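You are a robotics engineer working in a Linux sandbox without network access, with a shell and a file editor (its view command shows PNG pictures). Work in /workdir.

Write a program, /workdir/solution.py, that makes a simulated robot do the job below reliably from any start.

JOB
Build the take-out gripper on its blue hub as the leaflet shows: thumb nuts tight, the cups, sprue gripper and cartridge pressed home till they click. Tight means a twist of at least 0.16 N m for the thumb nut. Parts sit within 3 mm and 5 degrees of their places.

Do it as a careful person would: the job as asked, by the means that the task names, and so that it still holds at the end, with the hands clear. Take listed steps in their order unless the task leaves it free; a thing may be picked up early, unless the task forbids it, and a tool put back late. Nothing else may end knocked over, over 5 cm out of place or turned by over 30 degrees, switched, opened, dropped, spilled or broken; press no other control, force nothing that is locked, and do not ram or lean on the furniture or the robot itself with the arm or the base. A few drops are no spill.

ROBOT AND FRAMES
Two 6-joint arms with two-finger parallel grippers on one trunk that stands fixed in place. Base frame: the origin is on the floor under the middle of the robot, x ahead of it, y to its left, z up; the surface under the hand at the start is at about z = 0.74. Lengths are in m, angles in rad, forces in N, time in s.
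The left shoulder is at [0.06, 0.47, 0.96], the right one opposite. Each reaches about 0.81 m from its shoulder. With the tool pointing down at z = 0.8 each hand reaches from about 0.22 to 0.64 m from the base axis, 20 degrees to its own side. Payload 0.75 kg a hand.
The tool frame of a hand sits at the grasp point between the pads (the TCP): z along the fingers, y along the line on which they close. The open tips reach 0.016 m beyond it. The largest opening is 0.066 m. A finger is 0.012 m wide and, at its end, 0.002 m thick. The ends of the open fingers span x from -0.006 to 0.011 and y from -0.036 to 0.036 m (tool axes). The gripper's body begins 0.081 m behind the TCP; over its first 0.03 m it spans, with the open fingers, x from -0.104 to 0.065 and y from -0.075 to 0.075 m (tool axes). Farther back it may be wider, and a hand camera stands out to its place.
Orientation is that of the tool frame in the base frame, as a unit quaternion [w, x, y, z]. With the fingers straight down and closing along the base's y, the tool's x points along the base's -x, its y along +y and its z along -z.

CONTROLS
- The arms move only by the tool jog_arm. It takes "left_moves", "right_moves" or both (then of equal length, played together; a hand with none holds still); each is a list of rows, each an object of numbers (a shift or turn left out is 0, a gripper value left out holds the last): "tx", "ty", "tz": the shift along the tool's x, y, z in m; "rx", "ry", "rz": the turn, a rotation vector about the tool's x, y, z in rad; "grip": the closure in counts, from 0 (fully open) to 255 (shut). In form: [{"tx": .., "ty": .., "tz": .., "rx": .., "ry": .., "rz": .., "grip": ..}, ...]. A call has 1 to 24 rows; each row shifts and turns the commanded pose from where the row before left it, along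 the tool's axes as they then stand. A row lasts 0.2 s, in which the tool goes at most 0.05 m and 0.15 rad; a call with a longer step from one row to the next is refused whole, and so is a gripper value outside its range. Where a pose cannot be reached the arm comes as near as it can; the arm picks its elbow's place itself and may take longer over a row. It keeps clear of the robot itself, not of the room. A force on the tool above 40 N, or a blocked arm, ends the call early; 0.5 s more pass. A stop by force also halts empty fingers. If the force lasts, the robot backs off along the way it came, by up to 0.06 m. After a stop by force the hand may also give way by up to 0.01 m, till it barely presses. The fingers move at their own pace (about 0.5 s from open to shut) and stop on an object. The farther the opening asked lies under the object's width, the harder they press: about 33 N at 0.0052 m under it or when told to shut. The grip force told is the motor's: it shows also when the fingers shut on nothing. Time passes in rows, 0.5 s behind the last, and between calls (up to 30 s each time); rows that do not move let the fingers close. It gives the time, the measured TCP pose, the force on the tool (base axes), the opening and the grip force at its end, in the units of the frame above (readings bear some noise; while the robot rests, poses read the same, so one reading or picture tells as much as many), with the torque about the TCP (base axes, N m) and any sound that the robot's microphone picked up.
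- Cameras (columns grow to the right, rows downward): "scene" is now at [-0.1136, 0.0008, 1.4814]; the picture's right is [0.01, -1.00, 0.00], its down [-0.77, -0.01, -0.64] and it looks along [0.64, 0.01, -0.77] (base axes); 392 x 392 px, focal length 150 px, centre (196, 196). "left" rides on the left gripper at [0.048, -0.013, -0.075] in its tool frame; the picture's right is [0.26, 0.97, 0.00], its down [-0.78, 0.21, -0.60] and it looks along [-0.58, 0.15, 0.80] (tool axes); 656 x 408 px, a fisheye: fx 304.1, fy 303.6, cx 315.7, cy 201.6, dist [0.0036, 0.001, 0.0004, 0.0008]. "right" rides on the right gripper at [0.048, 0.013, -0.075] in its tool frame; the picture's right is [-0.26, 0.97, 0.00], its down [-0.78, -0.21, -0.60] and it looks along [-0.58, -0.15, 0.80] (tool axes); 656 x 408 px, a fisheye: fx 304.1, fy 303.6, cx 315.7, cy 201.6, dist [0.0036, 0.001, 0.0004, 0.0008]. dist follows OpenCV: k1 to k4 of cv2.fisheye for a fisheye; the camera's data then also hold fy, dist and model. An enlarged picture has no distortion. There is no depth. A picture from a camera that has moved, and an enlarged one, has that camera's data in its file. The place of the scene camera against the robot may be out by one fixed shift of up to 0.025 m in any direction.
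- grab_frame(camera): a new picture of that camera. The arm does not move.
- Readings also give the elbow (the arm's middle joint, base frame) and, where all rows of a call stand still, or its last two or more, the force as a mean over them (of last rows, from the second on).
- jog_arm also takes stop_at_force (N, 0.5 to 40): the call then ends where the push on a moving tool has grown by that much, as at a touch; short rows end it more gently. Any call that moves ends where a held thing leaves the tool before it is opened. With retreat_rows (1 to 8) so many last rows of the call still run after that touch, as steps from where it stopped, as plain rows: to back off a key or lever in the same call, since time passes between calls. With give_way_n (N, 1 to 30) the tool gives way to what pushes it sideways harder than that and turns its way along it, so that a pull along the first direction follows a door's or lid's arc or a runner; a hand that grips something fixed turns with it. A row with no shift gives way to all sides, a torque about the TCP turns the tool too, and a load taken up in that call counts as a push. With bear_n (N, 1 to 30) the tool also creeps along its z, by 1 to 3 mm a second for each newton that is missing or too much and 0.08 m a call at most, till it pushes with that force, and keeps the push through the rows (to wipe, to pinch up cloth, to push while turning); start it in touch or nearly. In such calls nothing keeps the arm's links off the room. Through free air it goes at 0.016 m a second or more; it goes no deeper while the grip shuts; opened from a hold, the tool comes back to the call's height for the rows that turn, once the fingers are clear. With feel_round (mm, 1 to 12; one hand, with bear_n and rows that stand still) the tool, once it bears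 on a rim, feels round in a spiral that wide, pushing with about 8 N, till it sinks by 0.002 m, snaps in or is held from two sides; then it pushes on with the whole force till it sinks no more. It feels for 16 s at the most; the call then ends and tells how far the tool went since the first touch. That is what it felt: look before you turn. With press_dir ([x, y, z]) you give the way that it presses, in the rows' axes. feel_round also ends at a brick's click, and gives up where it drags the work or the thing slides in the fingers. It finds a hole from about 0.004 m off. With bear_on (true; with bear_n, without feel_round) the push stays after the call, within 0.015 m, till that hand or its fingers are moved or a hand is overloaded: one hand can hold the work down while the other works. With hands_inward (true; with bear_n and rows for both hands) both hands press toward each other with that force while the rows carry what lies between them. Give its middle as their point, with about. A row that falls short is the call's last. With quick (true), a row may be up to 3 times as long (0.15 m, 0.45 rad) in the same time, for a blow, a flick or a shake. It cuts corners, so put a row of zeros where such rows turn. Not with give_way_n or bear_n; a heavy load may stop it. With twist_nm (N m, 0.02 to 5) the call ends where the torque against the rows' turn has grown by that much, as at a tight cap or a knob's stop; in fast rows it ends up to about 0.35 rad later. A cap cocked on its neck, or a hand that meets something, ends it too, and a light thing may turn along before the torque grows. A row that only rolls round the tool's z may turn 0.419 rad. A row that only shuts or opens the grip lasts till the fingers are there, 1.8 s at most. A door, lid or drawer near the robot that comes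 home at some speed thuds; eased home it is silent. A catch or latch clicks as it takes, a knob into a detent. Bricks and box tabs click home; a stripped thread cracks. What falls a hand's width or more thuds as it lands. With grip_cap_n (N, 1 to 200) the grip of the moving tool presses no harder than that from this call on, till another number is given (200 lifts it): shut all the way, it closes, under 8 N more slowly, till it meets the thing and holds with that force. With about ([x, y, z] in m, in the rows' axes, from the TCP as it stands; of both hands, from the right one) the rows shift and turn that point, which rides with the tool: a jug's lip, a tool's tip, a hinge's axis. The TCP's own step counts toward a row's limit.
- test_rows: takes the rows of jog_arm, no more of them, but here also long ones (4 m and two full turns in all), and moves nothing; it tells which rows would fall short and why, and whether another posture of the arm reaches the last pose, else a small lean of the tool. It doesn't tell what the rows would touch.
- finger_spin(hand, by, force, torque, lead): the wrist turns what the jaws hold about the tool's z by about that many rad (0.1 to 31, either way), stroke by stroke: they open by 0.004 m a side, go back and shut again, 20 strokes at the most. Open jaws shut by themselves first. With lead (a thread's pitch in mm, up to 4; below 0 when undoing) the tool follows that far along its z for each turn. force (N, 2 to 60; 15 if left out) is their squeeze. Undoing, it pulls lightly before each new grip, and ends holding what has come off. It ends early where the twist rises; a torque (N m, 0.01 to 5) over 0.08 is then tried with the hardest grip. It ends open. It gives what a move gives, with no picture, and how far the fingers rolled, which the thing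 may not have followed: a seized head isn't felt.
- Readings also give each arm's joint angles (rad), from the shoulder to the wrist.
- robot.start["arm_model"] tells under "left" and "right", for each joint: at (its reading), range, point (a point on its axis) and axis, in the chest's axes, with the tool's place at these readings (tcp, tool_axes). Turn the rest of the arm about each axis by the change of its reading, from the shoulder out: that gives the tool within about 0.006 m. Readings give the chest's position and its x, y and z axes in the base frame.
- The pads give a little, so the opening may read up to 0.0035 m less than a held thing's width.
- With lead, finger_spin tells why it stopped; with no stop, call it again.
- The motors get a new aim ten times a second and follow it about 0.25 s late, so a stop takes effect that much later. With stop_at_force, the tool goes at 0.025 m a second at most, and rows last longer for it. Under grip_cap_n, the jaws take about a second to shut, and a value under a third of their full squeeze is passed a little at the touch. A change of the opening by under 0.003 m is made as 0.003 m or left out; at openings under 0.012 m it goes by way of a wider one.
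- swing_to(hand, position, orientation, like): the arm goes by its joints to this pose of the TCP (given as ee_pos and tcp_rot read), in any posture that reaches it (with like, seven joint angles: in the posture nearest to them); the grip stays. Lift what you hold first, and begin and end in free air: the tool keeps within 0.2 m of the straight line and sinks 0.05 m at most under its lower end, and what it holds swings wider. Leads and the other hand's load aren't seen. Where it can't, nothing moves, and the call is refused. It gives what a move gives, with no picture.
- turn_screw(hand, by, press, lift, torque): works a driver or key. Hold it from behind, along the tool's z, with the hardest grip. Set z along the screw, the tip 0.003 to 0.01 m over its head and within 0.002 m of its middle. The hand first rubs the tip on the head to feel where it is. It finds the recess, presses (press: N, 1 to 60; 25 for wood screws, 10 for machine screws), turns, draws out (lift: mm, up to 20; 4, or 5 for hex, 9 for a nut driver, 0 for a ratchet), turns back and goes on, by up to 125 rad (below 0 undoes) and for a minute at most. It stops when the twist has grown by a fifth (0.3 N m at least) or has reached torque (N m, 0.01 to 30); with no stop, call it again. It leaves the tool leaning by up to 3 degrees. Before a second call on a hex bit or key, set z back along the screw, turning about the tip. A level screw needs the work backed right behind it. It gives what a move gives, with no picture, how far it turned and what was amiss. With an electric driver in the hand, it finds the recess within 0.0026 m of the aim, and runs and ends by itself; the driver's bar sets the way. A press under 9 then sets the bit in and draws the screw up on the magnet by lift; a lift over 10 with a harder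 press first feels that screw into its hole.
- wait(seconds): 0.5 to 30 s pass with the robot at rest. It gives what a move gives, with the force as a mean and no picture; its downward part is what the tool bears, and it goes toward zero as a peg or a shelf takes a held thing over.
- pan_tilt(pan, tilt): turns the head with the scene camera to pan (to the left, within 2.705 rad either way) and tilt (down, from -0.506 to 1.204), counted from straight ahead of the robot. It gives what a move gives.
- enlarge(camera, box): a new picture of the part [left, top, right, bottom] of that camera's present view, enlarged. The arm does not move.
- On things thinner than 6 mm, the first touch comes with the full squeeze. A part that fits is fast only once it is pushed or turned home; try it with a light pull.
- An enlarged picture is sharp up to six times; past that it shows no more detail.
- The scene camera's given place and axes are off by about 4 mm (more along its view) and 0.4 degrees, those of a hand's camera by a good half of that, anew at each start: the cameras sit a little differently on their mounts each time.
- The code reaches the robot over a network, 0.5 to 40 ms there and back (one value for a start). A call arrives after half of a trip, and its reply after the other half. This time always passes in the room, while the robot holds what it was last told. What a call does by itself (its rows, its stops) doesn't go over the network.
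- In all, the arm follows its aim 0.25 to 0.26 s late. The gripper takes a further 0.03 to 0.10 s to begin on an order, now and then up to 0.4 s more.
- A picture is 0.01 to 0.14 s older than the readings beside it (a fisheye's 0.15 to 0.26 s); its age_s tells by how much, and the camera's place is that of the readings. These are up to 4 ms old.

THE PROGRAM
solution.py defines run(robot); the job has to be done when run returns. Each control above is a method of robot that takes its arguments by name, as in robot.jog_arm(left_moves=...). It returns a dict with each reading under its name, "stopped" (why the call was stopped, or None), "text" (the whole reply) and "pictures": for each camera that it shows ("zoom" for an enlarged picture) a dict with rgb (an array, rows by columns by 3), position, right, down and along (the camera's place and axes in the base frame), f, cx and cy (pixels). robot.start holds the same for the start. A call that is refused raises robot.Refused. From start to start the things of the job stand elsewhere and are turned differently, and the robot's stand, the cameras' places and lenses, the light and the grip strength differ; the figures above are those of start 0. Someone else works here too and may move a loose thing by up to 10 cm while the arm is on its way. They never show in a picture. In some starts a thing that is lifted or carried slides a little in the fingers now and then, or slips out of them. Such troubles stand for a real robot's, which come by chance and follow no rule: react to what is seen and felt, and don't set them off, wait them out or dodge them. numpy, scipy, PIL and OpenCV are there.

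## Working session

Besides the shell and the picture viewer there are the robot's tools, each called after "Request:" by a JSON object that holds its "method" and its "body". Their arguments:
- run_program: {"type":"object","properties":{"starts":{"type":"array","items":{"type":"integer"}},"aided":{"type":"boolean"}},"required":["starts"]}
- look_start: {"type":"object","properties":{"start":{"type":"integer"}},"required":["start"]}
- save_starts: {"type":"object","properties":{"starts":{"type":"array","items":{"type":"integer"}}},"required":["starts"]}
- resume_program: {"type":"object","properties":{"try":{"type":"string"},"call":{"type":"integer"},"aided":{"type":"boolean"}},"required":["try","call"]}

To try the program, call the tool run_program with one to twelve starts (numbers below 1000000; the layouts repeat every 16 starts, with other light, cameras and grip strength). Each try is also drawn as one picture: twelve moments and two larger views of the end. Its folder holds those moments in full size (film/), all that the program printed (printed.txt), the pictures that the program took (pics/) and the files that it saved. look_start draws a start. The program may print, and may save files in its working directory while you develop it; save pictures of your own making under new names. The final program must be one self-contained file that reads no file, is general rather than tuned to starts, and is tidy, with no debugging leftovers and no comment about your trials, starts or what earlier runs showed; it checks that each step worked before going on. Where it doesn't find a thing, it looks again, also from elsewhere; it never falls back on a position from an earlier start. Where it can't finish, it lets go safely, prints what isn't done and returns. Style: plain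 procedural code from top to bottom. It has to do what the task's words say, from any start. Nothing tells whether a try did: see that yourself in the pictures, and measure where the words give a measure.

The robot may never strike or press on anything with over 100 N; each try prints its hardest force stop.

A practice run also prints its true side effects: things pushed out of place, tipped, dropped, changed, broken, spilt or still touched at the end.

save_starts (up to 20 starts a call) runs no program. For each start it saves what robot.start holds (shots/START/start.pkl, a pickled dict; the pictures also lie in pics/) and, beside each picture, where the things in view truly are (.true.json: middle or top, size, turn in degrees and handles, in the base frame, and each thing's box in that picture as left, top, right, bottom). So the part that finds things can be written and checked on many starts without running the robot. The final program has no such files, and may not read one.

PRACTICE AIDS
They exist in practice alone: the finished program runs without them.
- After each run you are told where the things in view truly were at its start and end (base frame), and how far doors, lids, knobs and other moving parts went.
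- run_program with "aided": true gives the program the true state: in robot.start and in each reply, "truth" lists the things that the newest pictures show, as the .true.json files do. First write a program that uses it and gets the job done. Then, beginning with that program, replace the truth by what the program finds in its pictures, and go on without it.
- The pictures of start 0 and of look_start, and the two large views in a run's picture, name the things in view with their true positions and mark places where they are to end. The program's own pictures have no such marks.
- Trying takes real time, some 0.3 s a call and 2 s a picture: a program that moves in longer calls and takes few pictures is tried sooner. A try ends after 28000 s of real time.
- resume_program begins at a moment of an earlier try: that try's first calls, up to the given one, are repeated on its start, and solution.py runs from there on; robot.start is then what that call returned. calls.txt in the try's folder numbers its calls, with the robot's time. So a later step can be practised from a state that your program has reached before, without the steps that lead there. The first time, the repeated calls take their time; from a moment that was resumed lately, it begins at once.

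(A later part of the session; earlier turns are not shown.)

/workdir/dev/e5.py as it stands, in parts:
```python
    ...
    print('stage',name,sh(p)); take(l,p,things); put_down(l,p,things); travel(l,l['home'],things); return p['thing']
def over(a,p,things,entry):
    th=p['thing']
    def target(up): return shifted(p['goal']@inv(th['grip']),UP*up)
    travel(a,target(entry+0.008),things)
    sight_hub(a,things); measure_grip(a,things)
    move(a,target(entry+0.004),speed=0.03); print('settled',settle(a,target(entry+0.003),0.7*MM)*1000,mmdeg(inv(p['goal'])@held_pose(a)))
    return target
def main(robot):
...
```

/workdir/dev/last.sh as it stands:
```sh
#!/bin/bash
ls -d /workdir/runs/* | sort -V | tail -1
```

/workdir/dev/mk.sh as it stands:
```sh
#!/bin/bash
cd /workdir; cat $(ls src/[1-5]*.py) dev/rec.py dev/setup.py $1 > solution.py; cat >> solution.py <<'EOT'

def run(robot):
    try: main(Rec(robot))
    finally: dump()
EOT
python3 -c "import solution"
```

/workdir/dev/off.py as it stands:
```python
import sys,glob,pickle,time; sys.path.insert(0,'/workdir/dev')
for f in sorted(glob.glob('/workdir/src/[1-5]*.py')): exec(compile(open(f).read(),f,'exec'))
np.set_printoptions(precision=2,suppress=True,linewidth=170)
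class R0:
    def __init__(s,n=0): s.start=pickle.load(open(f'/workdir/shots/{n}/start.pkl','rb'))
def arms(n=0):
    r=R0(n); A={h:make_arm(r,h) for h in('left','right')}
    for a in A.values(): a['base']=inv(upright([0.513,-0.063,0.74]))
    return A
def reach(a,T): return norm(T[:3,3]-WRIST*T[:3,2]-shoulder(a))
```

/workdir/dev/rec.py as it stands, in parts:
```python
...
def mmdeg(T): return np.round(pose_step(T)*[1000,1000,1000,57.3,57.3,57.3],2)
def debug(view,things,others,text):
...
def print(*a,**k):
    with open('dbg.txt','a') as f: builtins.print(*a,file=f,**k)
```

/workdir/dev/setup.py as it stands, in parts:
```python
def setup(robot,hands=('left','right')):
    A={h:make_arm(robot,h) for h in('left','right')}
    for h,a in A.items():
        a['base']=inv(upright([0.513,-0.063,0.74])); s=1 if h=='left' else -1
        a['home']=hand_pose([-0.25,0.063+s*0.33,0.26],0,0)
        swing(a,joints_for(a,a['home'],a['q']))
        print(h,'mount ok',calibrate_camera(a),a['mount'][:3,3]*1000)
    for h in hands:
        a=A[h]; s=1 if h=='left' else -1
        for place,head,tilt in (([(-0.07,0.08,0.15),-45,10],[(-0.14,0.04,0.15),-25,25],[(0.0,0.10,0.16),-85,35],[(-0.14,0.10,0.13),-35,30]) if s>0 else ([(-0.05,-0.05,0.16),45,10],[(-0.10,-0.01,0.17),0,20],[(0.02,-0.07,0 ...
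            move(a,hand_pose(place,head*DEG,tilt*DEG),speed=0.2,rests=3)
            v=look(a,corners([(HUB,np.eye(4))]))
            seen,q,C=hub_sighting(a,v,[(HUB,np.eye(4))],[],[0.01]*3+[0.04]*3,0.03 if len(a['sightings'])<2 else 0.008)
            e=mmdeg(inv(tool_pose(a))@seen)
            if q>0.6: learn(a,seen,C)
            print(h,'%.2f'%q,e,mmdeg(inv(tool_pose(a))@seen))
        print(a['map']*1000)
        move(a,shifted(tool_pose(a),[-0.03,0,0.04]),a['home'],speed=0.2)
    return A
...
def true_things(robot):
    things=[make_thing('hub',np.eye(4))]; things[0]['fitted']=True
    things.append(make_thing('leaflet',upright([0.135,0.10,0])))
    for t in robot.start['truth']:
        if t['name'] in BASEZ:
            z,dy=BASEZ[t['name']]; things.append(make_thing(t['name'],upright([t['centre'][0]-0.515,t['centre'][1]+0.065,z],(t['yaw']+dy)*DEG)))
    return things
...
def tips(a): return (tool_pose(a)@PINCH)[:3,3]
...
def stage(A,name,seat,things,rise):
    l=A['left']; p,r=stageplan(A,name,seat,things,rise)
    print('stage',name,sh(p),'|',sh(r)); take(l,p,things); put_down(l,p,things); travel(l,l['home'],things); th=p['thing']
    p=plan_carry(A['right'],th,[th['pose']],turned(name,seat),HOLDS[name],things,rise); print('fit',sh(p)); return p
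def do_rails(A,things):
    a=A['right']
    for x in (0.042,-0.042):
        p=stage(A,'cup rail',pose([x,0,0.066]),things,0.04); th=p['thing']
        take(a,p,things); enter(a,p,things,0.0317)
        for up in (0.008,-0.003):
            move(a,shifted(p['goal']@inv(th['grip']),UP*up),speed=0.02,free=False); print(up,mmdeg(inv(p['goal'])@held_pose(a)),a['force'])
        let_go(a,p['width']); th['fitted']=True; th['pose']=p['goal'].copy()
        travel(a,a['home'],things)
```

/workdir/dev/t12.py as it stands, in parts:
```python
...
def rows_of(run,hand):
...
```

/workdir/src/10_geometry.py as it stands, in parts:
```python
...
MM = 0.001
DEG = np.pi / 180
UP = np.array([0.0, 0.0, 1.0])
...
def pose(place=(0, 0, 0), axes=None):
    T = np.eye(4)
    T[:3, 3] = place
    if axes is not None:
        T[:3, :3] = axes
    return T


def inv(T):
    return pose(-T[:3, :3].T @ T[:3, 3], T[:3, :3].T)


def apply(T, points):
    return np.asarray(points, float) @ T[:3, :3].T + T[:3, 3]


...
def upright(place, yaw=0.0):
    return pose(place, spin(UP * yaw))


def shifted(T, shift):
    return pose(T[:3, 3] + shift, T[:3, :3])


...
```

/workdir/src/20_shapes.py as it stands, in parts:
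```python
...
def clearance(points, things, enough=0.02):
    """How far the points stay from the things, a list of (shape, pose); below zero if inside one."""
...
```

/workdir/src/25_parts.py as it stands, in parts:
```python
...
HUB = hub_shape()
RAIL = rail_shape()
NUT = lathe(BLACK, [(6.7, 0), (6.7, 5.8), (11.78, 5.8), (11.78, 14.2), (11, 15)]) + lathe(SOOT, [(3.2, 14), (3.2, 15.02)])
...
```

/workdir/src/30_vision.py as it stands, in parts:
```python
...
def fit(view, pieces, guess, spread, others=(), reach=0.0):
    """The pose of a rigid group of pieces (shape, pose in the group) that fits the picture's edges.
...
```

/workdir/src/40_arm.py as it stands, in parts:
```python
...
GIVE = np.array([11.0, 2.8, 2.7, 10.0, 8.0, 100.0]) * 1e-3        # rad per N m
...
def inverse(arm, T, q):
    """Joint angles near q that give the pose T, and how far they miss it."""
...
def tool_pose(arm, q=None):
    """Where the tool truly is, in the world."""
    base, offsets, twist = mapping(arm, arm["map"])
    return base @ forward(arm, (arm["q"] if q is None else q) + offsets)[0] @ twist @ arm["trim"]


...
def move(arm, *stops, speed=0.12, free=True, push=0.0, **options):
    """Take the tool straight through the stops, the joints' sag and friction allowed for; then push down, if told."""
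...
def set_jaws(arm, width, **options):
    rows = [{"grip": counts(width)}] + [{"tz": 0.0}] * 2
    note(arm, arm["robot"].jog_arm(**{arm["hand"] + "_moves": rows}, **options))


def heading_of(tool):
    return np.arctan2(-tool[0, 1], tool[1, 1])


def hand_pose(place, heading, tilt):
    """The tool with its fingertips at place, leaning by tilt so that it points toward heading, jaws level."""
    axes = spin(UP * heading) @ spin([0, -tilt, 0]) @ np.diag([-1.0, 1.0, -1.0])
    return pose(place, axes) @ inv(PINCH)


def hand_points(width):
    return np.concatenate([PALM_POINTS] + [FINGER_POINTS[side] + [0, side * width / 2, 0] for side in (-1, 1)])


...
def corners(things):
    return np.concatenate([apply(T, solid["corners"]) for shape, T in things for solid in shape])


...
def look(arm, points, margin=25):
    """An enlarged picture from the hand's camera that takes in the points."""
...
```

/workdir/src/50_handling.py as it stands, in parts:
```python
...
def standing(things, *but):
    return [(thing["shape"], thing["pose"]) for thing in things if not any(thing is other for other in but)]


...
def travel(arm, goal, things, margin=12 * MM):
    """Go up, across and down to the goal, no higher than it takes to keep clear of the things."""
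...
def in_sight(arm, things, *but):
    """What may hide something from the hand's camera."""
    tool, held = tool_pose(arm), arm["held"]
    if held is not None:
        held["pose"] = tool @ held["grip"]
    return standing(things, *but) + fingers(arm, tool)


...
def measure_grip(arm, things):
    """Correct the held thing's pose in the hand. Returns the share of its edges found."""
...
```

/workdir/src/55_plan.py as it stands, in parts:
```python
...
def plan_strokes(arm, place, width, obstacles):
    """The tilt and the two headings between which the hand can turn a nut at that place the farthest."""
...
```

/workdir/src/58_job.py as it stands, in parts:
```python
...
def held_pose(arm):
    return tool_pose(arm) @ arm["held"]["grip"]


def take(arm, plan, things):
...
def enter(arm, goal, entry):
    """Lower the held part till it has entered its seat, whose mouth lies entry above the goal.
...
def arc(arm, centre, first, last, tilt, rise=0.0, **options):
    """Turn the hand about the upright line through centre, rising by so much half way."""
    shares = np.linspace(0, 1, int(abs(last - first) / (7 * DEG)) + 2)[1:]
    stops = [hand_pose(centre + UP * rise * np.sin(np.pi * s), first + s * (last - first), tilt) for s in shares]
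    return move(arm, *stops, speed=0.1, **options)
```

```bash
cd /workdir; cat > dev/t16.py <<'EOF'
exec(open('/workdir/dev/off.py').read())
np.set_printoptions(precision=1,suppress=True,linewidth=250)
a=arms(0)['right']; a['base']=inv(upright([0.515,-0.065,0.74]))
obs=[(HUB,np.eye(4))]+[(RAIL,pose([x,0,0.066])) for x in(.042,-.042)]
H=np.arange(-30,101,10)
for z in (0.0975,):
  c=np.array([0.042,0,z]); print(z,H)
  for t in range(14,34,2):
    print(t,np.array([clearance(apply(hand_pose(c,h*DEG,t*DEG),hand_points(0.0236)),obs) for h in H])*1000, np.array([reach(a,hand_pose(c,h*DEG,t*DEG)) for h in H]).__mul__(1000).astype(int))
T=hand_pose(c,35*DEG,20*DEG); P=hand_points(0.0236); d=np.array([clearance(apply(T,p[None]),obs) for p in P]); i=np.argsort(d)[:3]; print(P[i]*1000,apply(T,P[i])*1000,d[i]*1000)
EOF
python3 dev/t16.py
```

```text
0.0975 [-30 -20 -10   0  10  20  30  40  50  60  70  80  90 100]
14 [4.4 5.6 5.8 5.8 5.8 5.6 4.4 4.4 5.8 5.8 5.8 5.8 5.8 5.8] [631 623 616 610 605 601 599 598 599 602 605 611 617 624]
16 [3.8 5.5 5.7 5.8 5.7 5.5 3.8 3.3 5.2 5.8 5.7 5.7 5.8 5.7] [629 620 611 604 598 594 592 591 592 595 599 605 613 621]
18 [3.5 5.  5.6 5.7 5.6 5.  3.5 2.2 4.2 5.7 5.6 5.6 5.7 5.6] [627 616 607 599 592 587 584 583 585 588 593 600 608 618]
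20 [3.1 5.  5.5 5.5 5.5 5.  3.1 1.2 3.3 5.5 5.5 5.5 5.5 5.5] [624 613 602 593 586 580 577 576 577 581 587 595 604 615]
22 [2.8 4.9 5.4 5.4 5.4 4.9 2.8 0.3 2.4 4.7 5.4 5.4 5.4 5.4] [622 610 598 588 580 573 570 569 570 574 581 589 600 612]
24 [ 2.6  5.2  5.3  5.3  5.3  5.2  2.6 -0.3  1.5  3.7  5.3  5.3  5.3  5.3] [620 607 594 583 574 567 563 561 563 568 575 584 596 609]
26 [ 1.9  5.1  5.2  5.1  5.2  5.1  1.9 -0.2  0.7  2.7  5.   5.2  5.1  5.2] [618 603 590 577 568 560 556 554 556 561 569 579 592 606]
28 [ 1.3  4.5  5.   5.   5.   4.5  1.3 -0.2 -0.1  1.8  3.5  5.   5.   5. ] [617 600 586 572 562 554 549 547 549 555 563 574 588 603]
30 [ 1.4  4.8  4.9  4.9  4.9  4.8  1.4 -1.  -0.9  0.6  2.1  4.9  4.9  4.9] [615 598 582 567 556 547 542 540 542 548 557 570 584 600]
32 [ 1.2  4.8  4.8  4.8  4.8  4.8  1.2 -1.3 -1.7 -0.7  0.8  4.8  4.8  4.8] [613 595 578 563 550 541 535 533 536 542 552 565 580 598]
[[ 15.9 -30.5 -22.8]
 [ 15.2 -26.3 -19.3]
 [ 13.6 -30.9 -23.7]] [[ 39.2 -39.2 127.7]
 [ 38.4 -34.7 124.6]
 [ 41.  -38.4 129.3]] [1.9 2.3 2.4]
```

```bash
cd /workdir; python3 - <<'EOF'
s=open('dev/setup.py').read()
s=s.replace("[(-0.05,-0.05,0.16),45,10],[(-0.10,-0.01,0.17),0,20],[(0.02,-0.07,0.15),90,30],[(-0.06,-0.07,0.14),40,35])","[(-0.05,-0.05,0.16),45,10],[(-0.12,-0.01,0.14),0,10],[(-0.042,0,0.13),90,5],[(0.042,0,0.13),90,30],[(0.042,0,0.125),40,24],[(0.06,0.03,0.135),30,35],[(0.0,0,0.13),0,20],[(-0.04,-0.04,0.14),45,5])")
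s=s.replace("take(a,p,things); enter(a,p,things,0.0317)","take(a,p,things); over(a,p,things,0.0317); enter(a,p['goal'],0.0317)")
s+='''
def over(a,p,things,entry):
    travel(a,shifted(p['goal']@inv(p['thing']['grip']),UP*(entry+0.010)),things); measure_grip(a,things)
def j6(a):
    qa=inverse(a,a['aim'],a['q'])[0]; return (a['q']-qa)*1000
def extra(r): return [l for l in r['text'].splitlines() if not l.startswith(('left','right','chest','head','clock'))]
'''
open('dev/setup.py','w').write(s)
EOF
cat > dev/e11.py <<'EOF'
def main(robot):
    A=setup(robot); a=A['right']; l=A['left']; things=true_things(robot)
    do_rails(A,things)
    for x in (0.042,-0.042):
        seat=pose([x,0,0.086]); c=np.array([x,0,0.086+0.0115])
        p=stage(A,'thumb nut',seat,things,0.02); th=p['thing']
        take(a,p,things); over(a,p,things,0.0117); enter(a,p['goal'],0.0117)
        print(mmdeg(inv(p['goal'])@held_pose(a)),a['force'])
        set_jaws(a,0.0236+0.006); a['held']=None
        tilt,h0,h1=plan_strokes(a,c,0.0236,standing(things,th)); print('strokes',tilt/DEG,h0/DEG,h1/DEG)
        move(a,hand_pose(c,h0,tilt)); tight=0; cap=12
        for k in range(int(10*360*DEG/(h0-h1))):
            if k%6==0 or tight:
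                th['pose']=pose([x,0,0.089]); v=look(a,corners(standing([th])))
                T,s,_=fit(v,[(NUT,np.eye(4))],th['pose'],[1*MM,1*MM,3*MM,.01,.01,.01],in_sight(a,things,th),3*MM); debug(v,[(NUT,T)],in_sight(a,things,th),'nut %.2f %s'%(s,T[:3,3]*1000))
            set_jaws(a,0,grip_cap_n=cap)
            for u,w in ([(h0,h1)] if not tight else zip(np.linspace(h0,h1,5),np.linspace(h0,h1,5)[1:])):
                st=arc(a,c-UP*0.001,u,w,tilt,free=False,rests=2); R=tool_pose(a)[:3,:3]
                print(k,cap,'tips',tips(a)*1000,'h %.1f'%(heading_of(tool_pose(a))/DEG),'F',a['force'],'Tz %.2f Ttool %.2f'%(a['torque'][2],a['torque']@R[:,2]),'lag',j6(a),a['width'],a['squeeze'])
            if abs(j6(a)[5])>17 or tight:
                tight+=1; cap+=4
                if tight>6: break
            set_jaws(a,0.0236+0.006)
            arc(a,c,h1,h0,tilt,0.007 if tilt>0.1 else 0)
        set_jaws(a,0.0236+0.006,grip_cap_n=200); th['pose']=seat; th['fitted']=True
        travel(a,a['home'],things)
EOF
dev/mk.sh dev/e11.py
```

```text
(no output)
```

Request:
{"method": "run_program", "body": {"starts": [0], "aided": true}}

```text
start 0: the program ran to its end; ended at 1219 s after 584 calls; force stops 0; side effects: none; picture: runs/020_start0/film.png
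truly, at the start (base frame, m): cup rail middle [0.547, 0.144, 0.771], turned -85.0 degrees; cup rail middle [0.592, 0.13, 0.771], turned -87.0 degrees; thumb nut middle [0.424, 0.143, 0.747], turned -73.0 degrees; suction cup middle [0.513, -0.211, 0.763], turned -86.0 degrees; suction cup middle [0.518, -0.275, 0.763], turned -86.0 degrees; thumb nut middle [0.487, 0.082, 0.747], turned -64.0 degrees; suction cup middle [0.577, -0.207, 0.763], turned -86.0 degrees; suction cup middle [0.581, -0.271, 0.763], turned -86.0 degrees; sprue gripper middle [0.375, -0.142, 0.78], turned -89.0 degrees; vacuum cartridge middle [0.376, -0.21, 0.771], turned -89.0 degrees; parts block middle [0.376, -0.176, 0.749], turned -89.0 degrees; peg board middle [0.547, -0.241, 0.748], turned -86.0 degrees
truly, at the end (base frame, m): cup rail middle [0.557, -0.066, 0.837], turned -91.0 degrees; cup rail middle [0.473, -0.066, 0.837], turned -90.0 degrees; thumb nut middle [0.557, -0.065, 0.833], turned -108.0 degrees; thumb nut middle [0.473, -0.065, 0.833], turned -114.0 degrees; sprue gripper middle [0.375, -0.142, 0.78], turned -89.0 degrees; vacuum cartridge middle [0.376, -0.21, 0.771], turned -89.0 degrees; parts block middle [0.376, -0.176, 0.749], turned -89.0 degrees; scrap tray middle [0.525, 0.44, 0.755], turned -90.0 degrees; peg board middle [0.547, -0.241, 0.748], turned -86.0 degrees; filter block middle [0.485, 0.565, 0.749], turned -90.0 degrees
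```

```bash
cd /workdir; grep -v "locate\|^left\|^right\|^closed\|^lifted\|grip " $(dev/last.sh)/dbg.txt | cut -c1-200 | head -120
```

```text
[ -2.86   5.15  -0.38   4.99   0.25  -0.67  12.94 -13.73 -11.88   0.12   1.55   0.19]
[  6.23  -4.67   1.99  -6.68   1.42  -0.71  33.35  20.26 -24.61  -1.55   1.59  -0.38]
stage cup rail m7.9 c7.9 y44 t0 h-45>-40 start [0.03 0.21] goal [-0.15  0.07  0.  ] | m2.4 c3.1 y0 t27 h100>90 start [-0.15  0.07] goal [0.04 0.   0.07]
down [-0.52 -0.55 -1.77 -0.08 -0.05 -0.08] [-0.4  1.5  2.9]
fit m2.4 c3.1 y0 t27 h100>90 start [-0.15  0.07] goal [0.04 0.   0.07]
  rehearsed [-0.74  0.51 -1.08]
  rehearsed [-1.11 -0.59 -3.82]
  rehearsed [-0.95  0.13  1.06]
  rehearsed [ 1.    0.29 -1.85]
  rehearsed [-0.89 -0.37 -1.27]
  tried [0. 0. 0.] landed [0.51 0.5  0.  ] 29.986278298293893 [2.11 1.3  0.1 ]
     pushed [-0.55 -0.11 26.74 -0.48  0.22  0.42] [-4.38 -1.41 -0.64]
0.008 [ 0.36  0.42  0.05 -0.18  0.09 -0.16] [6.5 3.4 3.4]
-0.003 [ 0.41  0.42  0.38  0.19 -0.55 -0.01] [6.7 5.1 0. ]
stage cup rail m7.3 c7.9 y44 t9 h-37>-60 start [0.08 0.2 ] goal [-0.21  0.07  0.  ] | m6.3 c5.7 y0 t0 h70>90 start [-0.21  0.07] goal [-0.04  0.    0.07]
down [ 0.92  0.13 -0.97  0.22 -0.26 -0.35] [-0.1  2.4  6.6]
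fit m6.3 c5.7 y0 t0 h70>90 start [-0.21  0.07] goal [-0.04  0.    0.07]
  rehearsed [-0.12  2.05  0.33]
  rehearsed [-0.8  -0.51 -6.14]
  rehearsed [ 0.03 -0.2   3.36]
  rehearsed [-0.96  0.08 -0.17]
  rehearsed [-2.55 -0.78 -1.83]
  tried [0. 0. 0.] landed [1.26 0.2  0.  ] 29.96355455271718 [0.99 1.83 0.9 ]
     pushed [-0.49 -0.77 26.15 -0.36  0.62  0.07] [-4.69 -3.75 -0.73]
0.008 [-0.21 -0.93  3.65 -0.17 -0.03 -0.27] [ 3.3  2.5 -0.2]
-0.003 [-0.41 -0.79 -1.03 -0.03 -0.1  -0.11] [-2.2 -4.1  2.5]
stage thumb nut m8.0 c8.0 y0 t0 h-43>-60 start [-0.09  0.21] goal [-0.15  0.07  0.  ] | m5.1 c5.6 y0 t18 h60>60 start [-0.15  0.07] goal [0.04 0.   0.09]
down [ 0.59 -0.8   0.09 -0.16 -0.03  0.03] [-4.9  7.   6.1]
fit m5.1 c5.6 y0 t18 h60>60 start [-0.15  0.07] goal [0.04 0.   0.09]
  rehearsed [-0.94  0.27 -0.72]
  rehearsed [-0.98  0.1  -2.66]
  rehearsed [ 0.46  0.   -1.15]
  tried [0. 0. 0.] landed [-1.09 -0.46  0.  ] 18.113130677212887 [-2.73 -1.67 -0.31]
     pushed [ 0.69 -0.83 15.96 -0.    0.02  0.37] [-2.65 -1.73  0.2 ]
  tried [0.25 0.   0.  ] landed [0.33 0.2  0.  ] 8.176043974463976 [-3.35 -1.91  0.31]
[-0.2   0.33  8.18 -0.3  -0.09  0.39] [-3.35 -1.91  0.31]
strokes 18.0 75.0 5.0
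  [154] nut 0.82 [41.62 -0.48 93.34]
0 12 tips [41.72 -0.44 99.62] h 4.9 F [-8.83 -8.09  3.  ] Tz 0.06 Ttool -0.03 lag [ -3.17  -3.89  41.99  -1.48 -12.54   2.79] 0.0229 9.9
1 12 tips [42.59 -0.46 97.31] h 5.0 F [-5.13 -6.04 -0.66] Tz 0.08 Ttool -0.05 lag [ -4.05  -0.19  42.69  -2.14 -18.8    2.03] 0.0233 9.6
2 12 tips [43.24 -0.31 96.54] h 5.2 F [-5.65 -6.09 -0.27] Tz 0.05 Ttool -0.05 lag [ -5.71   3.31  37.22   1.68 -18.24  -3.99] 0.0233 9.8
3 12 tips [42.44 -0.14 96.82] h 4.7 F [-3.36 -3.11  2.05] Tz 0.04 Ttool -0.05 lag [-2.89  6.64 26.42 -3.19 -7.51  5.79] 0.0229 9.6
4 12 tips [41.23 -0.31 96.43] h 5.2 F [-4.05 -4.25 -0.08] Tz 0.05 Ttool -0.04 lag [ -4.32  -8.22  49.51   4.11 -24.66  -3.19] 0.0231 9.7
5 12 tips [41.11 -0.52 94.95] h 5.1 F [-5.14 -5.71  0.73] Tz 0.04 Ttool -0.02 lag [ -3.97   0.01  32.11   3.52 -11.08  -3.17] 0.0231 9.2
  [179] nut 0.81 [41.21 -0.72 91.85]
6 12 tips [41.54 -0.38 94.  ] h 5.2 F [-3.52 -4.06 -0.99] Tz 0.06 Ttool -0.01 lag [ -3.2   -6.63  49.83  -1.07 -28.13  -0.14] 0.0229 10.0
7 12 tips [41.77 -0.35 94.18] h 5.2 F [-3.64 -4.29 -0.81] Tz 0.09 Ttool -0.05 lag [ -4.59   1.99  31.34   3.66 -14.02  -5.18] 0.0229 10.3
8 12 tips [41.35 -0.32 94.09] h 5.0 F [-4.78 -4.98  0.12] Tz 0.08 Ttool -0.03 lag [ -3.07  -0.55  37.29   0.1  -17.01  -0.21] 0.0229 9.9
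9 12 tips [41.27 -0.28 93.52] h 5.1 F [-2.26 -3.36 -1.26] Tz 0.08 Ttool -0.07 lag [ -3.27  -1.66  42.76   0.82 -22.3    0.16] 0.0229 9.7
10 12 tips [40.47 -0.44 94.46] h 5.0 F [-3.61 -3.57  2.14] Tz -0.04 Ttool 0.03 lag [-1.34  5.91 21.96 -1.75 -1.16 -0.76] 0.0231 9.9
11 12 tips [40.43 -0.49 94.88] h 5.1 F [-5.   -5.35  0.62] Tz 0.09 Ttool -0.06 lag [ -2.75  -1.49  35.2    2.05 -11.    -3.35] 0.0233 10.1
  [204] nut 0.89 [41.8   0.15 90.19]
12 12 tips [40.84 -0.62 94.07] h 5.1 F [-4.38 -4.82 -0.25] Tz 0.08 Ttool -0.06 lag [ -3.28  -0.61  36.36   1.67 -13.51  -2.31] 0.0229 9.8
13 12 tips [40.26 -0.53 94.07] h 5.0 F [-4.48 -5.11 -0.35] Tz 0.09 Ttool -0.04 lag [ -1.9   -2.83  40.89  -0.52 -15.21   2.26] 0.0229 9.1
14 12 tips [40.33 -0.71 94.63] h 4.9 F [-5.75 -5.34  0.49] Tz 0.06 Ttool -0.01 lag [-0.94  1.05 31.38 -3.95 -6.64  2.29] 0.0233 10.5
15 12 tips [40.32 -0.58 94.97] h 4.9 F [-7.03 -6.97  0.67] Tz 0.06 Ttool -0.02 lag [-1.48  4.68 24.15 -1.41  1.11  0.38] 0.0233 9.9
16 12 tips [39.97 -0.58 94.56] h 4.9 F [-6.83 -6.71  0.55] Tz 0.06 Ttool -0.01 lag [-2.06  5.5  21.66  1.87  2.32 -1.54] 0.0229 10.0
17 12 tips [39.54 -0.63 95.28] h 5.0 F [-5.71 -5.45 -0.13] Tz 0.10 Ttool -0.09 lag [ -1.68 -10.45  51.82   0.56 -17.95   1.91] 0.0231 9.9
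  [229] nut 0.86 [41.77  0.23 88.65]
18 12 tips [40.67 -0.54 93.71] h 5.1 F [-4.58 -5.17 -0.91] Tz 0.09 Ttool -0.05 lag [ -1.85  -1.95  40.71  -2.22 -16.77   0.66] 0.0233 10.0
19 12 tips [39.45 -0.67 95.92] h 4.9 F [-5.95 -5.98  0.1 ] Tz 0.06 Ttool -0.01 lag [-1.62 -2.73 33.62  1.58 -4.29  0.3 ] 0.0229 10.0
20 12 tips [40.89 -0.33 94.35] h 4.7 F [-1.6  -2.02  0.54] Tz 0.04 Ttool -0.03 lag [ -1.38   1.86  31.11  -3.35 -10.33   5.86] 0.0229 9.9
21 12 tips [40.81 -0.66 94.06] h 5.0 F [-4.02 -4.45 -1.96] Tz 0.11 Ttool -0.06 lag [ -2.36  -1.97  39.52  -1.46 -16.02   0.33] 0.0229 10.4
22 12 tips [40.07 -0.39 95.26] h 4.9 F [-5.79 -5.45  0.23] Tz 0.08 Ttool -0.04 lag [ -0.69  -8.12  48.15  -3.54 -17.11   5.21] 0.0231 9.2
23 12 tips [40.43 -0.35 94.77] h 5.0 F [-4.25 -4.03 -0.38] Tz 0.01 Ttool -0.01 lag [-2.51  3.37 25.64  2.25 -1.18 -2.29] 0.0233 9.9
  [254] nut 0.86 [41.91  0.06 87.73]
24 12 tips [39.12 -0.72 95.25] h 4.9 F [-7.8  -7.41  0.57] Tz 0.07 Ttool -0.03 lag [-0.91  6.82 16.18  1.13 12.37 -1.68] 0.0229 10.3
25 12 tips [39.96 -0.62 95.33] h 5.0 F [-6.21 -6.02  0.4 ] Tz 0.04 Ttool -0.04 lag [-1.25 -1.51 33.81 -1.36 -4.54  0.89] 0.0231 9.6
26 12 tips [41.71 -0.4  96.35] h 5.1 F [-5.09 -4.92  0.07] Tz 0.10 Ttool -0.06 lag [-4.05 -2.5  33.73  1.97 -8.82 -2.88] 0.0233 9.8
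27 12 tips [40.82 -0.59 95.76] h 5.4 F [-4.9  -4.98 -1.33] Tz 0.11 Ttool -0.06 lag [ -3.38 -13.58  58.83   1.05 -23.73  -4.63] 0.0229 9.8
28 12 tips [41.15 -0.39 95.82] h 5.0 F [-3.28 -2.96  1.78] Tz 0.00 Ttool -0.00 lag [-1.06  0.62 29.07 -5.26 -2.13  1.31] 0.0231 9.8
29 12 tips [40.67 -0.46 94.88] h 5.0 F [-5.82 -5.31  0.86] Tz 0.06 Ttool -0.06 lag [-1.37  0.33 32.22 -2.97 -3.19  1.29] 0.0233 9.6
  [279] nut 0.87 [41.71  0.21 86.73]
30 12 tips [40.66 -0.67 95.27] h 5.2 F [-7.16 -6.68  0.06] Tz 0.06 Ttool -0.02 lag [-2.46  3.14 24.66  0.28  1.94 -5.91] 0.0229 10.1
31 12 tips [40.36 -0.67 95.16] h 5.4 F [-6.23 -6.43  0.29] Tz 0.18 Ttool -0.15 lag [-1.45  7.42 16.31 -1.4   5.97 -9.44] 0.0229 10.1
32 12 tips [39.54 -0.57 96.36] h 5.0 F [-6.51 -6.44  0.43] Tz 0.05 Ttool -0.01 lag [-0.37  3.6  19.69 -1.66  7.57 -1.  ] 0.0229 9.7
33 12 tips [39.38 -0.46 96.28] h 5.2 F [-5.91 -5.51  0.28] Tz 0.11 Ttool -0.08 lag [-0.71 -6.32 40.11 -0.65 -9.35 -1.6 ] 0.0229 9.5
34 12 tips [40.1  -0.5  96.77] h 5.0 F [-3.86 -3.03  1.52] Tz 0.00 Ttool -0.02 lag [-0.56 -3.21 32.82 -3.5  -4.82  1.25] 0.0229 10.0
35 12 tips [39.28 -0.42 96.31] h 5.1 F [-3.73 -2.68  2.24] Tz -0.05 Ttool 0.03 lag [ 1.86 -3.82 35.75 -8.03 -5.35  1.07] 0.0229 10.0
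  [304] nut 0.89 [41.85  0.28 86.75]
36 12 tips [39.01 -0.53 96.99] h 4.9 F [-5.33 -4.74  0.16] Tz 0.11 Ttool -0.10 lag [  0.29  -9.86  45.02  -2.94 -10.81   4.36] 0.0229 9.7
37 12 tips [39.21 -0.72 96.87] h 5.0 F [-3.98 -3.39  0.47] Tz 0.05 Ttool -0.06 lag [-0.56 -6.25 37.82 -1.22 -5.46  1.11] 0.0231 10.4
38 12 tips [39.15 -0.75 97.28] h 5.3 F [-6.29 -6.25  0.61] Tz 0.07 Ttool -0.06 lag [ 0.8  -4.86 34.03 -5.13 -0.68 -3.7 ] 0.0231 10.5
39 12 tips [39.32 -0.66 97.63] h 5.0 F [-5.52 -4.87  0.7 ] Tz 0.05 Ttool -0.04 lag [-0.45 -8.71 40.46 -1.84 -7.41  1.28] 0.0231 10.1
40 12 tips [38.8  -0.67 97.12] h 5.2 F [-4.78 -4.07  0.23] Tz 0.11 Ttool -0.11 lag [  0.6  -14.03  53.03  -4.01 -15.83   0.97] 0.0231 10.1
41 12 tips [39.07 -0.55 96.67] h 5.2 F [-6.64 -5.97  0.73] Tz 0.04 Ttool -0.01 lag [ 0.49 -4.79 35.76 -3.32 -3.98 -2.26] 0.0231 10.1
  [329] nut 0.80 [41.97  0.5  86.07]
42 12 tips [37.98 -0.78 96.24] h 5.2 F [-6.81 -6.02  0.14] Tz 0.06 Ttool -0.03 lag [  0.73 -13.75  54.65  -1.87 -13.66  -0.09] 0.0231 9.8
43 12 tips [39.32 -0.46 97.44] h 5.2 F [-6.23 -5.8   0.3 ] Tz 0.09 Ttool -0.06 lag [ 0.48 -5.17 34.2  -3.78 -1.4  -2.91] 0.0231 10.2
44 12 tips [38.97 -0.69 96.8 ] h 5.5 F [-4.55 -3.76 -0.01] Tz 0.11 Ttool -0.10 lag [-1.3  -8.   41.16  1.99 -7.58 -8.83] 0.0231 10.0
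45 12 tips [38.32 -0.84 96.26] h 5.4 F [-6.9  -5.55 -0.23] Tz 0.05 Ttool -0.03 lag [ -0.27 -10.5   47.86   0.21  -9.71  -4.77] 0.0231 10.3
46 12 tips [39.27 -0.79 96.42] h 5.3 F [-6.15 -5.82 -0.02] Tz 0.09 Ttool -0.07 lag [-0.74 -6.72 40.3  -1.24 -6.65 -5.19] 0.0231 9.9
47 12 tips [39.45 -0.67 97.12] h 5.4 F [-5.87 -5.45  0.24] Tz 0.07 Ttool -0.05 lag [ -0.13 -17.51  60.64  -4.48 -21.13  -1.45] 0.0231 9.7
  [354] nut 0.80 [41.76  0.31 86.41]
48 12 tips [39.67 -0.64 97.52] h 5.5 F [-6.25 -5.66  0.73] Tz 0.06 Ttool -0.04 lag [ -0.85 -19.37  63.05  -2.94 -23.74  -4.3 ] 0.0231 10.2
49 12 tips [40.36 -0.45 97.39] h 5.4 F [-6.12 -5.88  0.61] Tz 0.06 Ttool -0.02 lag [-0.86 -6.33 37.3  -3.47 -4.02 -5.  ] 0.0231 9.7
50 12 tips [40.88 -0.51 97.22] h 5.4 F [-6.57 -5.78  0.7 ] Tz 0.08 Ttool -0.06 lag [ 0.17 -6.49 39.16 -8.96 -6.94 -3.83] 0.0231 10.2
stage thumb nut m8.0 c8.0 y0 t0 h-44>-60 start [-0.03  0.15] goal [-0.18  0.04  0.  ] | m7.5 c7.3 y0 t0 h60>50 start [-0.18  0.04] goal [-0.04  0.    0.09]
down [-0.7  -1.09 -0.15 -0.22  0.51 -0.33] [-4.5  7.5  6.5]
fit m7.5 c7.3 y0 t0 h60>50 start [-0.19  0.04] goal [-0.04  0.    0.09]
  rehearsed [-1.18  0.32  2.02]
  rehearsed [-1.05 -0.97 -2.45]
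  rehearsed [-0.42 -0.33 -3.51]
  rehearsed [-0.03  0.22  0.55]
  tried [0. 0. 0.] landed [0.79 0.74 0.  ] 11.523703295541795 [1.34 1.72 1.2 ]
     pushed [ 0.16  0.06  5.44 -0.09 -0.52  0.35] [2.07 3.11 1.25]
[ 0.16  0.06  5.44 -0.09 -0.52  0.35] [2.07 3.11 1.25]
strokes 0.0 135.0 45.0
  [411] nut 0.78 [-42.65  -0.39  91.84]
0 12 tips [-42.51  -0.45 100.08] h 45.4 F [-7.82 -8.04  2.94] Tz 0.05 Ttool -0.05 lag [  4.31  -4.14  26.02 -12.1    6.3   -8.09] 0.0229 9.3
1 12 tips [-42.46  -0.6   98.64] h 45.4 F [-6.46 -6.58  0.52] Tz 0.06 Ttool -0.06 lag [  3.86  -0.28  23.4  -11.54   7.37  -7.43] 0.0229 10.0
2 12 tips [-41.52   0.69  98.05] h 45.2 F [-1.83 -2.59  0.83] Tz 0.05 Ttool -0.05 lag [  5.21  -0.69  26.08 -14.12  -2.82  -3.61] 0.0229 10.3
3 12 tips [-41.97   0.07  97.85] h 45.6 F [-5.06 -5.05  0.13] Tz 0.06 Ttool -0.06 lag [  4.01   3.38  18.9  -10.     6.51 -12.  ] 0.0229 10.4
4 12 tips [-40.86   0.99  98.43] h 45.2 F [-0.62 -1.24  1.17] Tz 0.08 Ttool -0.08 lag [  5.    -0.63  24.68 -12.16  -4.45  -2.75] 0.0229 9.8
5 12 tips [-41.5    0.37  98.09] h 45.4 F [-5.   -5.32  0.13] Tz 0.08 Ttool -0.08 lag [  4.01  -0.    24.6  -11.09  -0.53  -8.17] 0.0229 9.8
  [436] nut 0.78 [-41.63   0.8   89.69]
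6 12 tips [-41.1    0.66  99.38] h 45.2 F [ 0.44 -0.09  3.47] Tz 0.07 Ttool -0.07 lag [  4.4    1.4   17.59 -12.51   4.35  -4.68] 0.0229 10.4
7 12 tips [-40.97   1.17  99.45] h 45.4 F [3.04 2.92 6.54] Tz 0.09 Ttool -0.09 lag [  5.4   -0.69  21.39 -12.2   -0.89  -6.35] 0.0229 9.7
8 12 tips [-41.57   0.38  98.16] h 45.4 F [-3.45 -4.33  0.66] Tz 0.09 Ttool -0.09 lag [  4.69   6.4   11.99 -10.91  10.26  -6.88] 0.0229 9.9
9 12 tips [-41.99  -0.07  98.48] h 45.3 F [-5.36 -6.1   2.15] Tz 0.07 Ttool -0.07 lag [  4.41  13.55  -2.88 -13.53  25.69  -4.97] 0.0229 9.9
```

```bash
cd /workdir
grep -A70 "strokes 0.0" runs/020_start0/dbg.txt | cut -c1-150 | tail -38; cat > dev/t17.py <<'EOF'
exec(open('/workdir/dev/t12.py').read().split("if __name__")[0])
np.set_printoptions(precision=1,suppress=True,linewidth=200)
D=[]
for r in ('016_start0','019_start0','019_start1','019_start2','020_start0'): D+=rows_of('runs/'+r,'right')
q=np.array([d[1] for d in D]); qc=np.array([d[2] for d in D]); w=np.array([d[3] for d in D]); res=(q-qc-GIVE*w)*1000
for lo,hi in ((.2,.33),(.33,.38),(.38,.43),(.43,.5),(.5,.6),(.6,.75),(.75,1),(1,1.3),(1.3,2.5)):
    m=(qc[:,2]>lo)&(qc[:,2]<hi)
    if m.sum()>3: print(lo,hi,m.sum(),'mean',res[m].mean(0),'sd',res[m].std(0))
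EOF
python3 dev/t17.py
```

```text
  [511] nut 0.72 [-42.95  -0.49  85.76]
24 12 tips [-35.96   6.25  99.24] h 45.1 F [ 2.92  0.47 -0.13] Tz 0.14 Ttool -0.14 lag [  6.64  15.17  -8.66 -16.21  -9.64   1.05] 0.0213 10.5
25 12 tips [-36.07   6.24  99.65] h 44.9 F [ 2.87 -0.1  -0.04] Tz 0.12 Ttool -0.12 lag [  6.61  21.32 -22.06 -15.84   2.05   3.65] 0.0213 10.1
26 12 tips [-35.7    6.64  99.84] h 44.9 F [3.29 0.68 0.04] Tz 0.12 Ttool -0.12 lag [  6.63  15.1  -10.51 -16.53  -9.69   3.82] 0.0211 10.4
27 12 tips [-33.77   8.27 101.01] h 44.9 F [10.75  7.65 -1.74] Tz 0.15 Ttool -0.15 lag [  6.6   13.8  -11.67 -16.77 -19.46   3.56] 0.0189 8.8
28 12 tips [-33.52   8.53 101.24] h 44.8 F [ 9.34  6.55 -1.86] Tz 0.12 Ttool -0.12 lag [  6.35  17.99 -20.63 -16.08 -13.6    5.59] 0.0187 9.8
29 12 tips [-33.42   8.61 100.72] h 44.3 F [ 9.83  6.19 -2.83] Tz 0.08 Ttool -0.08 lag [   8.72  -52.47  119.73  -26.84 -135.43   17.87] 0.0178 10.0
  [536] nut 0.69 [-42.72  -0.17  86.07]
30 16 tips [-44.19   4.53  99.29] h 112.3 F [-2.54 -3.65  5.31] Tz 0.07 Ttool -0.07 lag [ 14.49 -55.14 127.74 -20.99 -96.36  13.31] 0.0229 16.1
30 16 tips [-42.43   9.24  99.67] h 89.9 F [ 1.05 -0.17  0.13] Tz 0.05 Ttool -0.05 lag [  16.96  -57.53  131.9   -18.38 -120.72   13.38] 0.0218 14.8
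30 16 tips [-37.41  11.97 100.52] h 67.4 F [ 6.05  4.56 -0.37] Tz 0.17 Ttool -0.16 lag [  14.43  -50.53  116.47  -19.38 -131.05   10.99] 0.0172 13.8
30 16 tips [-30.43  10.65 101.57] h 43.9 F [13.8  10.01 -2.28] Tz 0.02 Ttool -0.02 lag [   7.55  -48.91  110.86  -28.32 -143.56   24.02] 0.0088 13.3
  [544] nut 0.66 [-42.54  -1.03  87.09]
31 20 tips [-44.28   4.26 100.24] h 111.6 F [-5.9  -7.94  1.99] Tz 0.16 Ttool -0.17 lag [  20.39 -109.17  230.6   -38.65 -193.4    37.1 ] 0.0229 18.2
31 20 tips [-42.8   11.28 101.23] h 88.6 F [ 0.02 -1.12  0.58] Tz 0.13 Ttool -0.13 lag [  24.7  -110.46  231.58  -32.85 -220.81   44.42] 0.0198 9.2
   [548] jog_arm stopped: stopped in row 1 (right hand): the held thing left the tool; the commanded pose is now the measured one
31 20 tips [-46.99  16.51 103.53] h 88.0 F [ 0.3  0.4 -0.1] Tz -0.05 Ttool 0.04 lag [  5.94  14.01  21.76 -11.65  -5.17   8.49] 0.0 26.0
31 20 tips [-44.99   9.78 102.8 ] h 45.7 F [-1.92 -0.6   6.44] Tz 0.02 Ttool -0.02 lag [ 17.24  -7.83  24.07  -8.35 -15.47  -0.58] 0.0 25.2
  [552] nut 0.68 [-43.93  -1.51  85.66]
32 24 tips [-43.03   0.79  94.84] h 113.1 F [-3.56 -4.63  0.78] Tz 0.20 Ttool -0.20 lag [  6.88  -0.57  36.54 -16.29 -10.32  -7.54] 0.0229 18.3
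32 24 tips [-42.16   1.97  94.8 ] h 90.3 F [ 0.39 -0.11  1.66] Tz 0.19 Ttool -0.19 lag [  7.38  -3.72  42.84 -16.67 -22.53  -2.4 ] 0.0227 17.7
32 24 tips [-41.57   1.74  94.91] h 67.9 F [ 0.07 -0.8   1.19] Tz 0.16 Ttool -0.16 lag [  6.23   0.31  34.66 -16.23 -16.53  -4.74] 0.0229 18.7
32 24 tips [-41.08   1.17  94.68] h 45.4 F [-1.39 -2.69  0.15] Tz 0.16 Ttool -0.16 lag [  5.21   1.45  33.22 -16.89 -15.3   -6.21] 0.0231 19.0
  [560] nut 0.75 [-42.2   -0.89  86.9 ]
33 28 tips [-42.05  -1.39  94.74] h 113.0 F [-6.6  -7.23  1.34] Tz 0.32 Ttool -0.32 lag [  5.37   3.35  29.29 -13.6   -0.14 -11.91] 0.0227 25.3
33 28 tips [-42.41  -0.47  94.64] h 89.8 F [-6.51 -6.35  0.89] Tz 0.10 Ttool -0.10 lag [  9.56   3.41  29.63 -15.82  -2.55   4.77] 0.0224 25.1
33 28 tips [-41.35   2.38  94.88] h 67.7 F [1.42 0.48 1.93] Tz 0.14 Ttool -0.14 lag [  7.3    2.06  31.36 -17.82 -16.63  -1.24] 0.0229 25.9
33 28 tips [-41.33   0.71  95.11] h 45.6 F [-1.75 -3.03  0.75] Tz 0.28 Ttool -0.28 lag [  6.22   2.35  30.04 -20.3   -9.82  -8.81] 0.0229 25.8
  [568] nut 0.66 [-42.52  -0.76  86.33]
34 32 tips [-42.53  -0.21  95.54] h 113.1 F [-4.68 -5.43  0.32] Tz 0.36 Ttool -0.36 lag [  6.83  -6.38  45.45 -14.01 -15.61 -10.44] 0.0224 33.0
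34 32 tips [-42.47   0.71  95.49] h 90.3 F [-2.66 -3.45  0.72] Tz 0.21 Ttool -0.21 lag [  8.12  -3.12  39.38 -15.75 -13.68  -2.69] 0.0227 32.7
34 32 tips [-42.17   0.18  95.45] h 68.0 F [-3.79 -5.58 -0.12] Tz 0.33 Ttool -0.33 lag [  5.7   -2.15  37.66 -17.89 -11.36  -7.79] 0.0229 33.0
34 32 tips [-41.28   0.21  95.36] h 45.6 F [-3.43 -5.62  0.32] Tz 0.42 Ttool -0.42 lag [  5.78   4.36  25.32 -20.93  -4.11  -9.08] 0.0224 33.2
  [576] nut 0.68 [-42.28  -0.77  86.63]
35 36 tips [-42.58   0.12  94.9 ] h 112.7 F [-2.9  -3.19  1.4 ] Tz 0.21 Ttool -0.21 lag [  8.54  -0.22  35.69 -18.32  -8.85  -1.12] 0.0222 32.8
35 36 tips [-42.46   2.04  94.75] h 90.4 F [-2.38 -3.51  0.04] Tz 0.20 Ttool -0.20 lag [  9.43   0.75  34.37 -21.02 -14.54  -1.92] 0.0227 33.1
35 36 tips [-41.81   1.07  95.01] h 68.3 F [-4.52 -5.91 -0.21] Tz 0.31 Ttool -0.31 lag [  7.16   3.78  27.63 -20.07  -7.43 -10.22] 0.0229 33.6
35 36 tips [-41.96  -0.15  94.77] h 45.6 F [-3.91 -6.49  0.33] Tz 0.46 Ttool -0.46 lag [  6.49   7.5   21.25 -21.78   2.16  -8.75] 0.0224 33.3
0.38 0.43 6 mean [ -1.9   2.7 -28.4  -2.1  21.   -0.8] sd [ 1.7 13.2 23.8  2.6 14.5  8.4]
0.43 0.5 15 mean [ -1.1  -0.8 -11.8  -0.7   9.2   0.1] sd [ 0.6  8.  13.3  1.9  8.6  2.2]
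0.5 0.6 316 mean [ -0.1 -21.9  16.9  -3.6  -4.8   0.6] sd [ 4.2 12.9 18.   3.1 11.2  4.5]
0.6 0.75 219 mean [  3.9 -11.8   9.2  -9.4  -7.8   4.8] sd [ 5.  24.4 39.9  7.2 40.   9.5]
0.75 1 87 mean [ 2.8  6.2 -5.  -4.5  3.3  3.6] sd [ 4.4 13.2  9.2  4.7  5.4  6.6]
1 1.3 82 mean [-2.1 -6.7  3.1 -1.1 -0.1 -0.6] sd [ 4.2 13.6  9.6  5.7  4.1  6.7]
1.3 2.5 108 mean [ 0.8 -2.  -1.6 -1.2  1.   1.1] sd [ 5.  11.8  8.7  4.3  5.   6.9]
```

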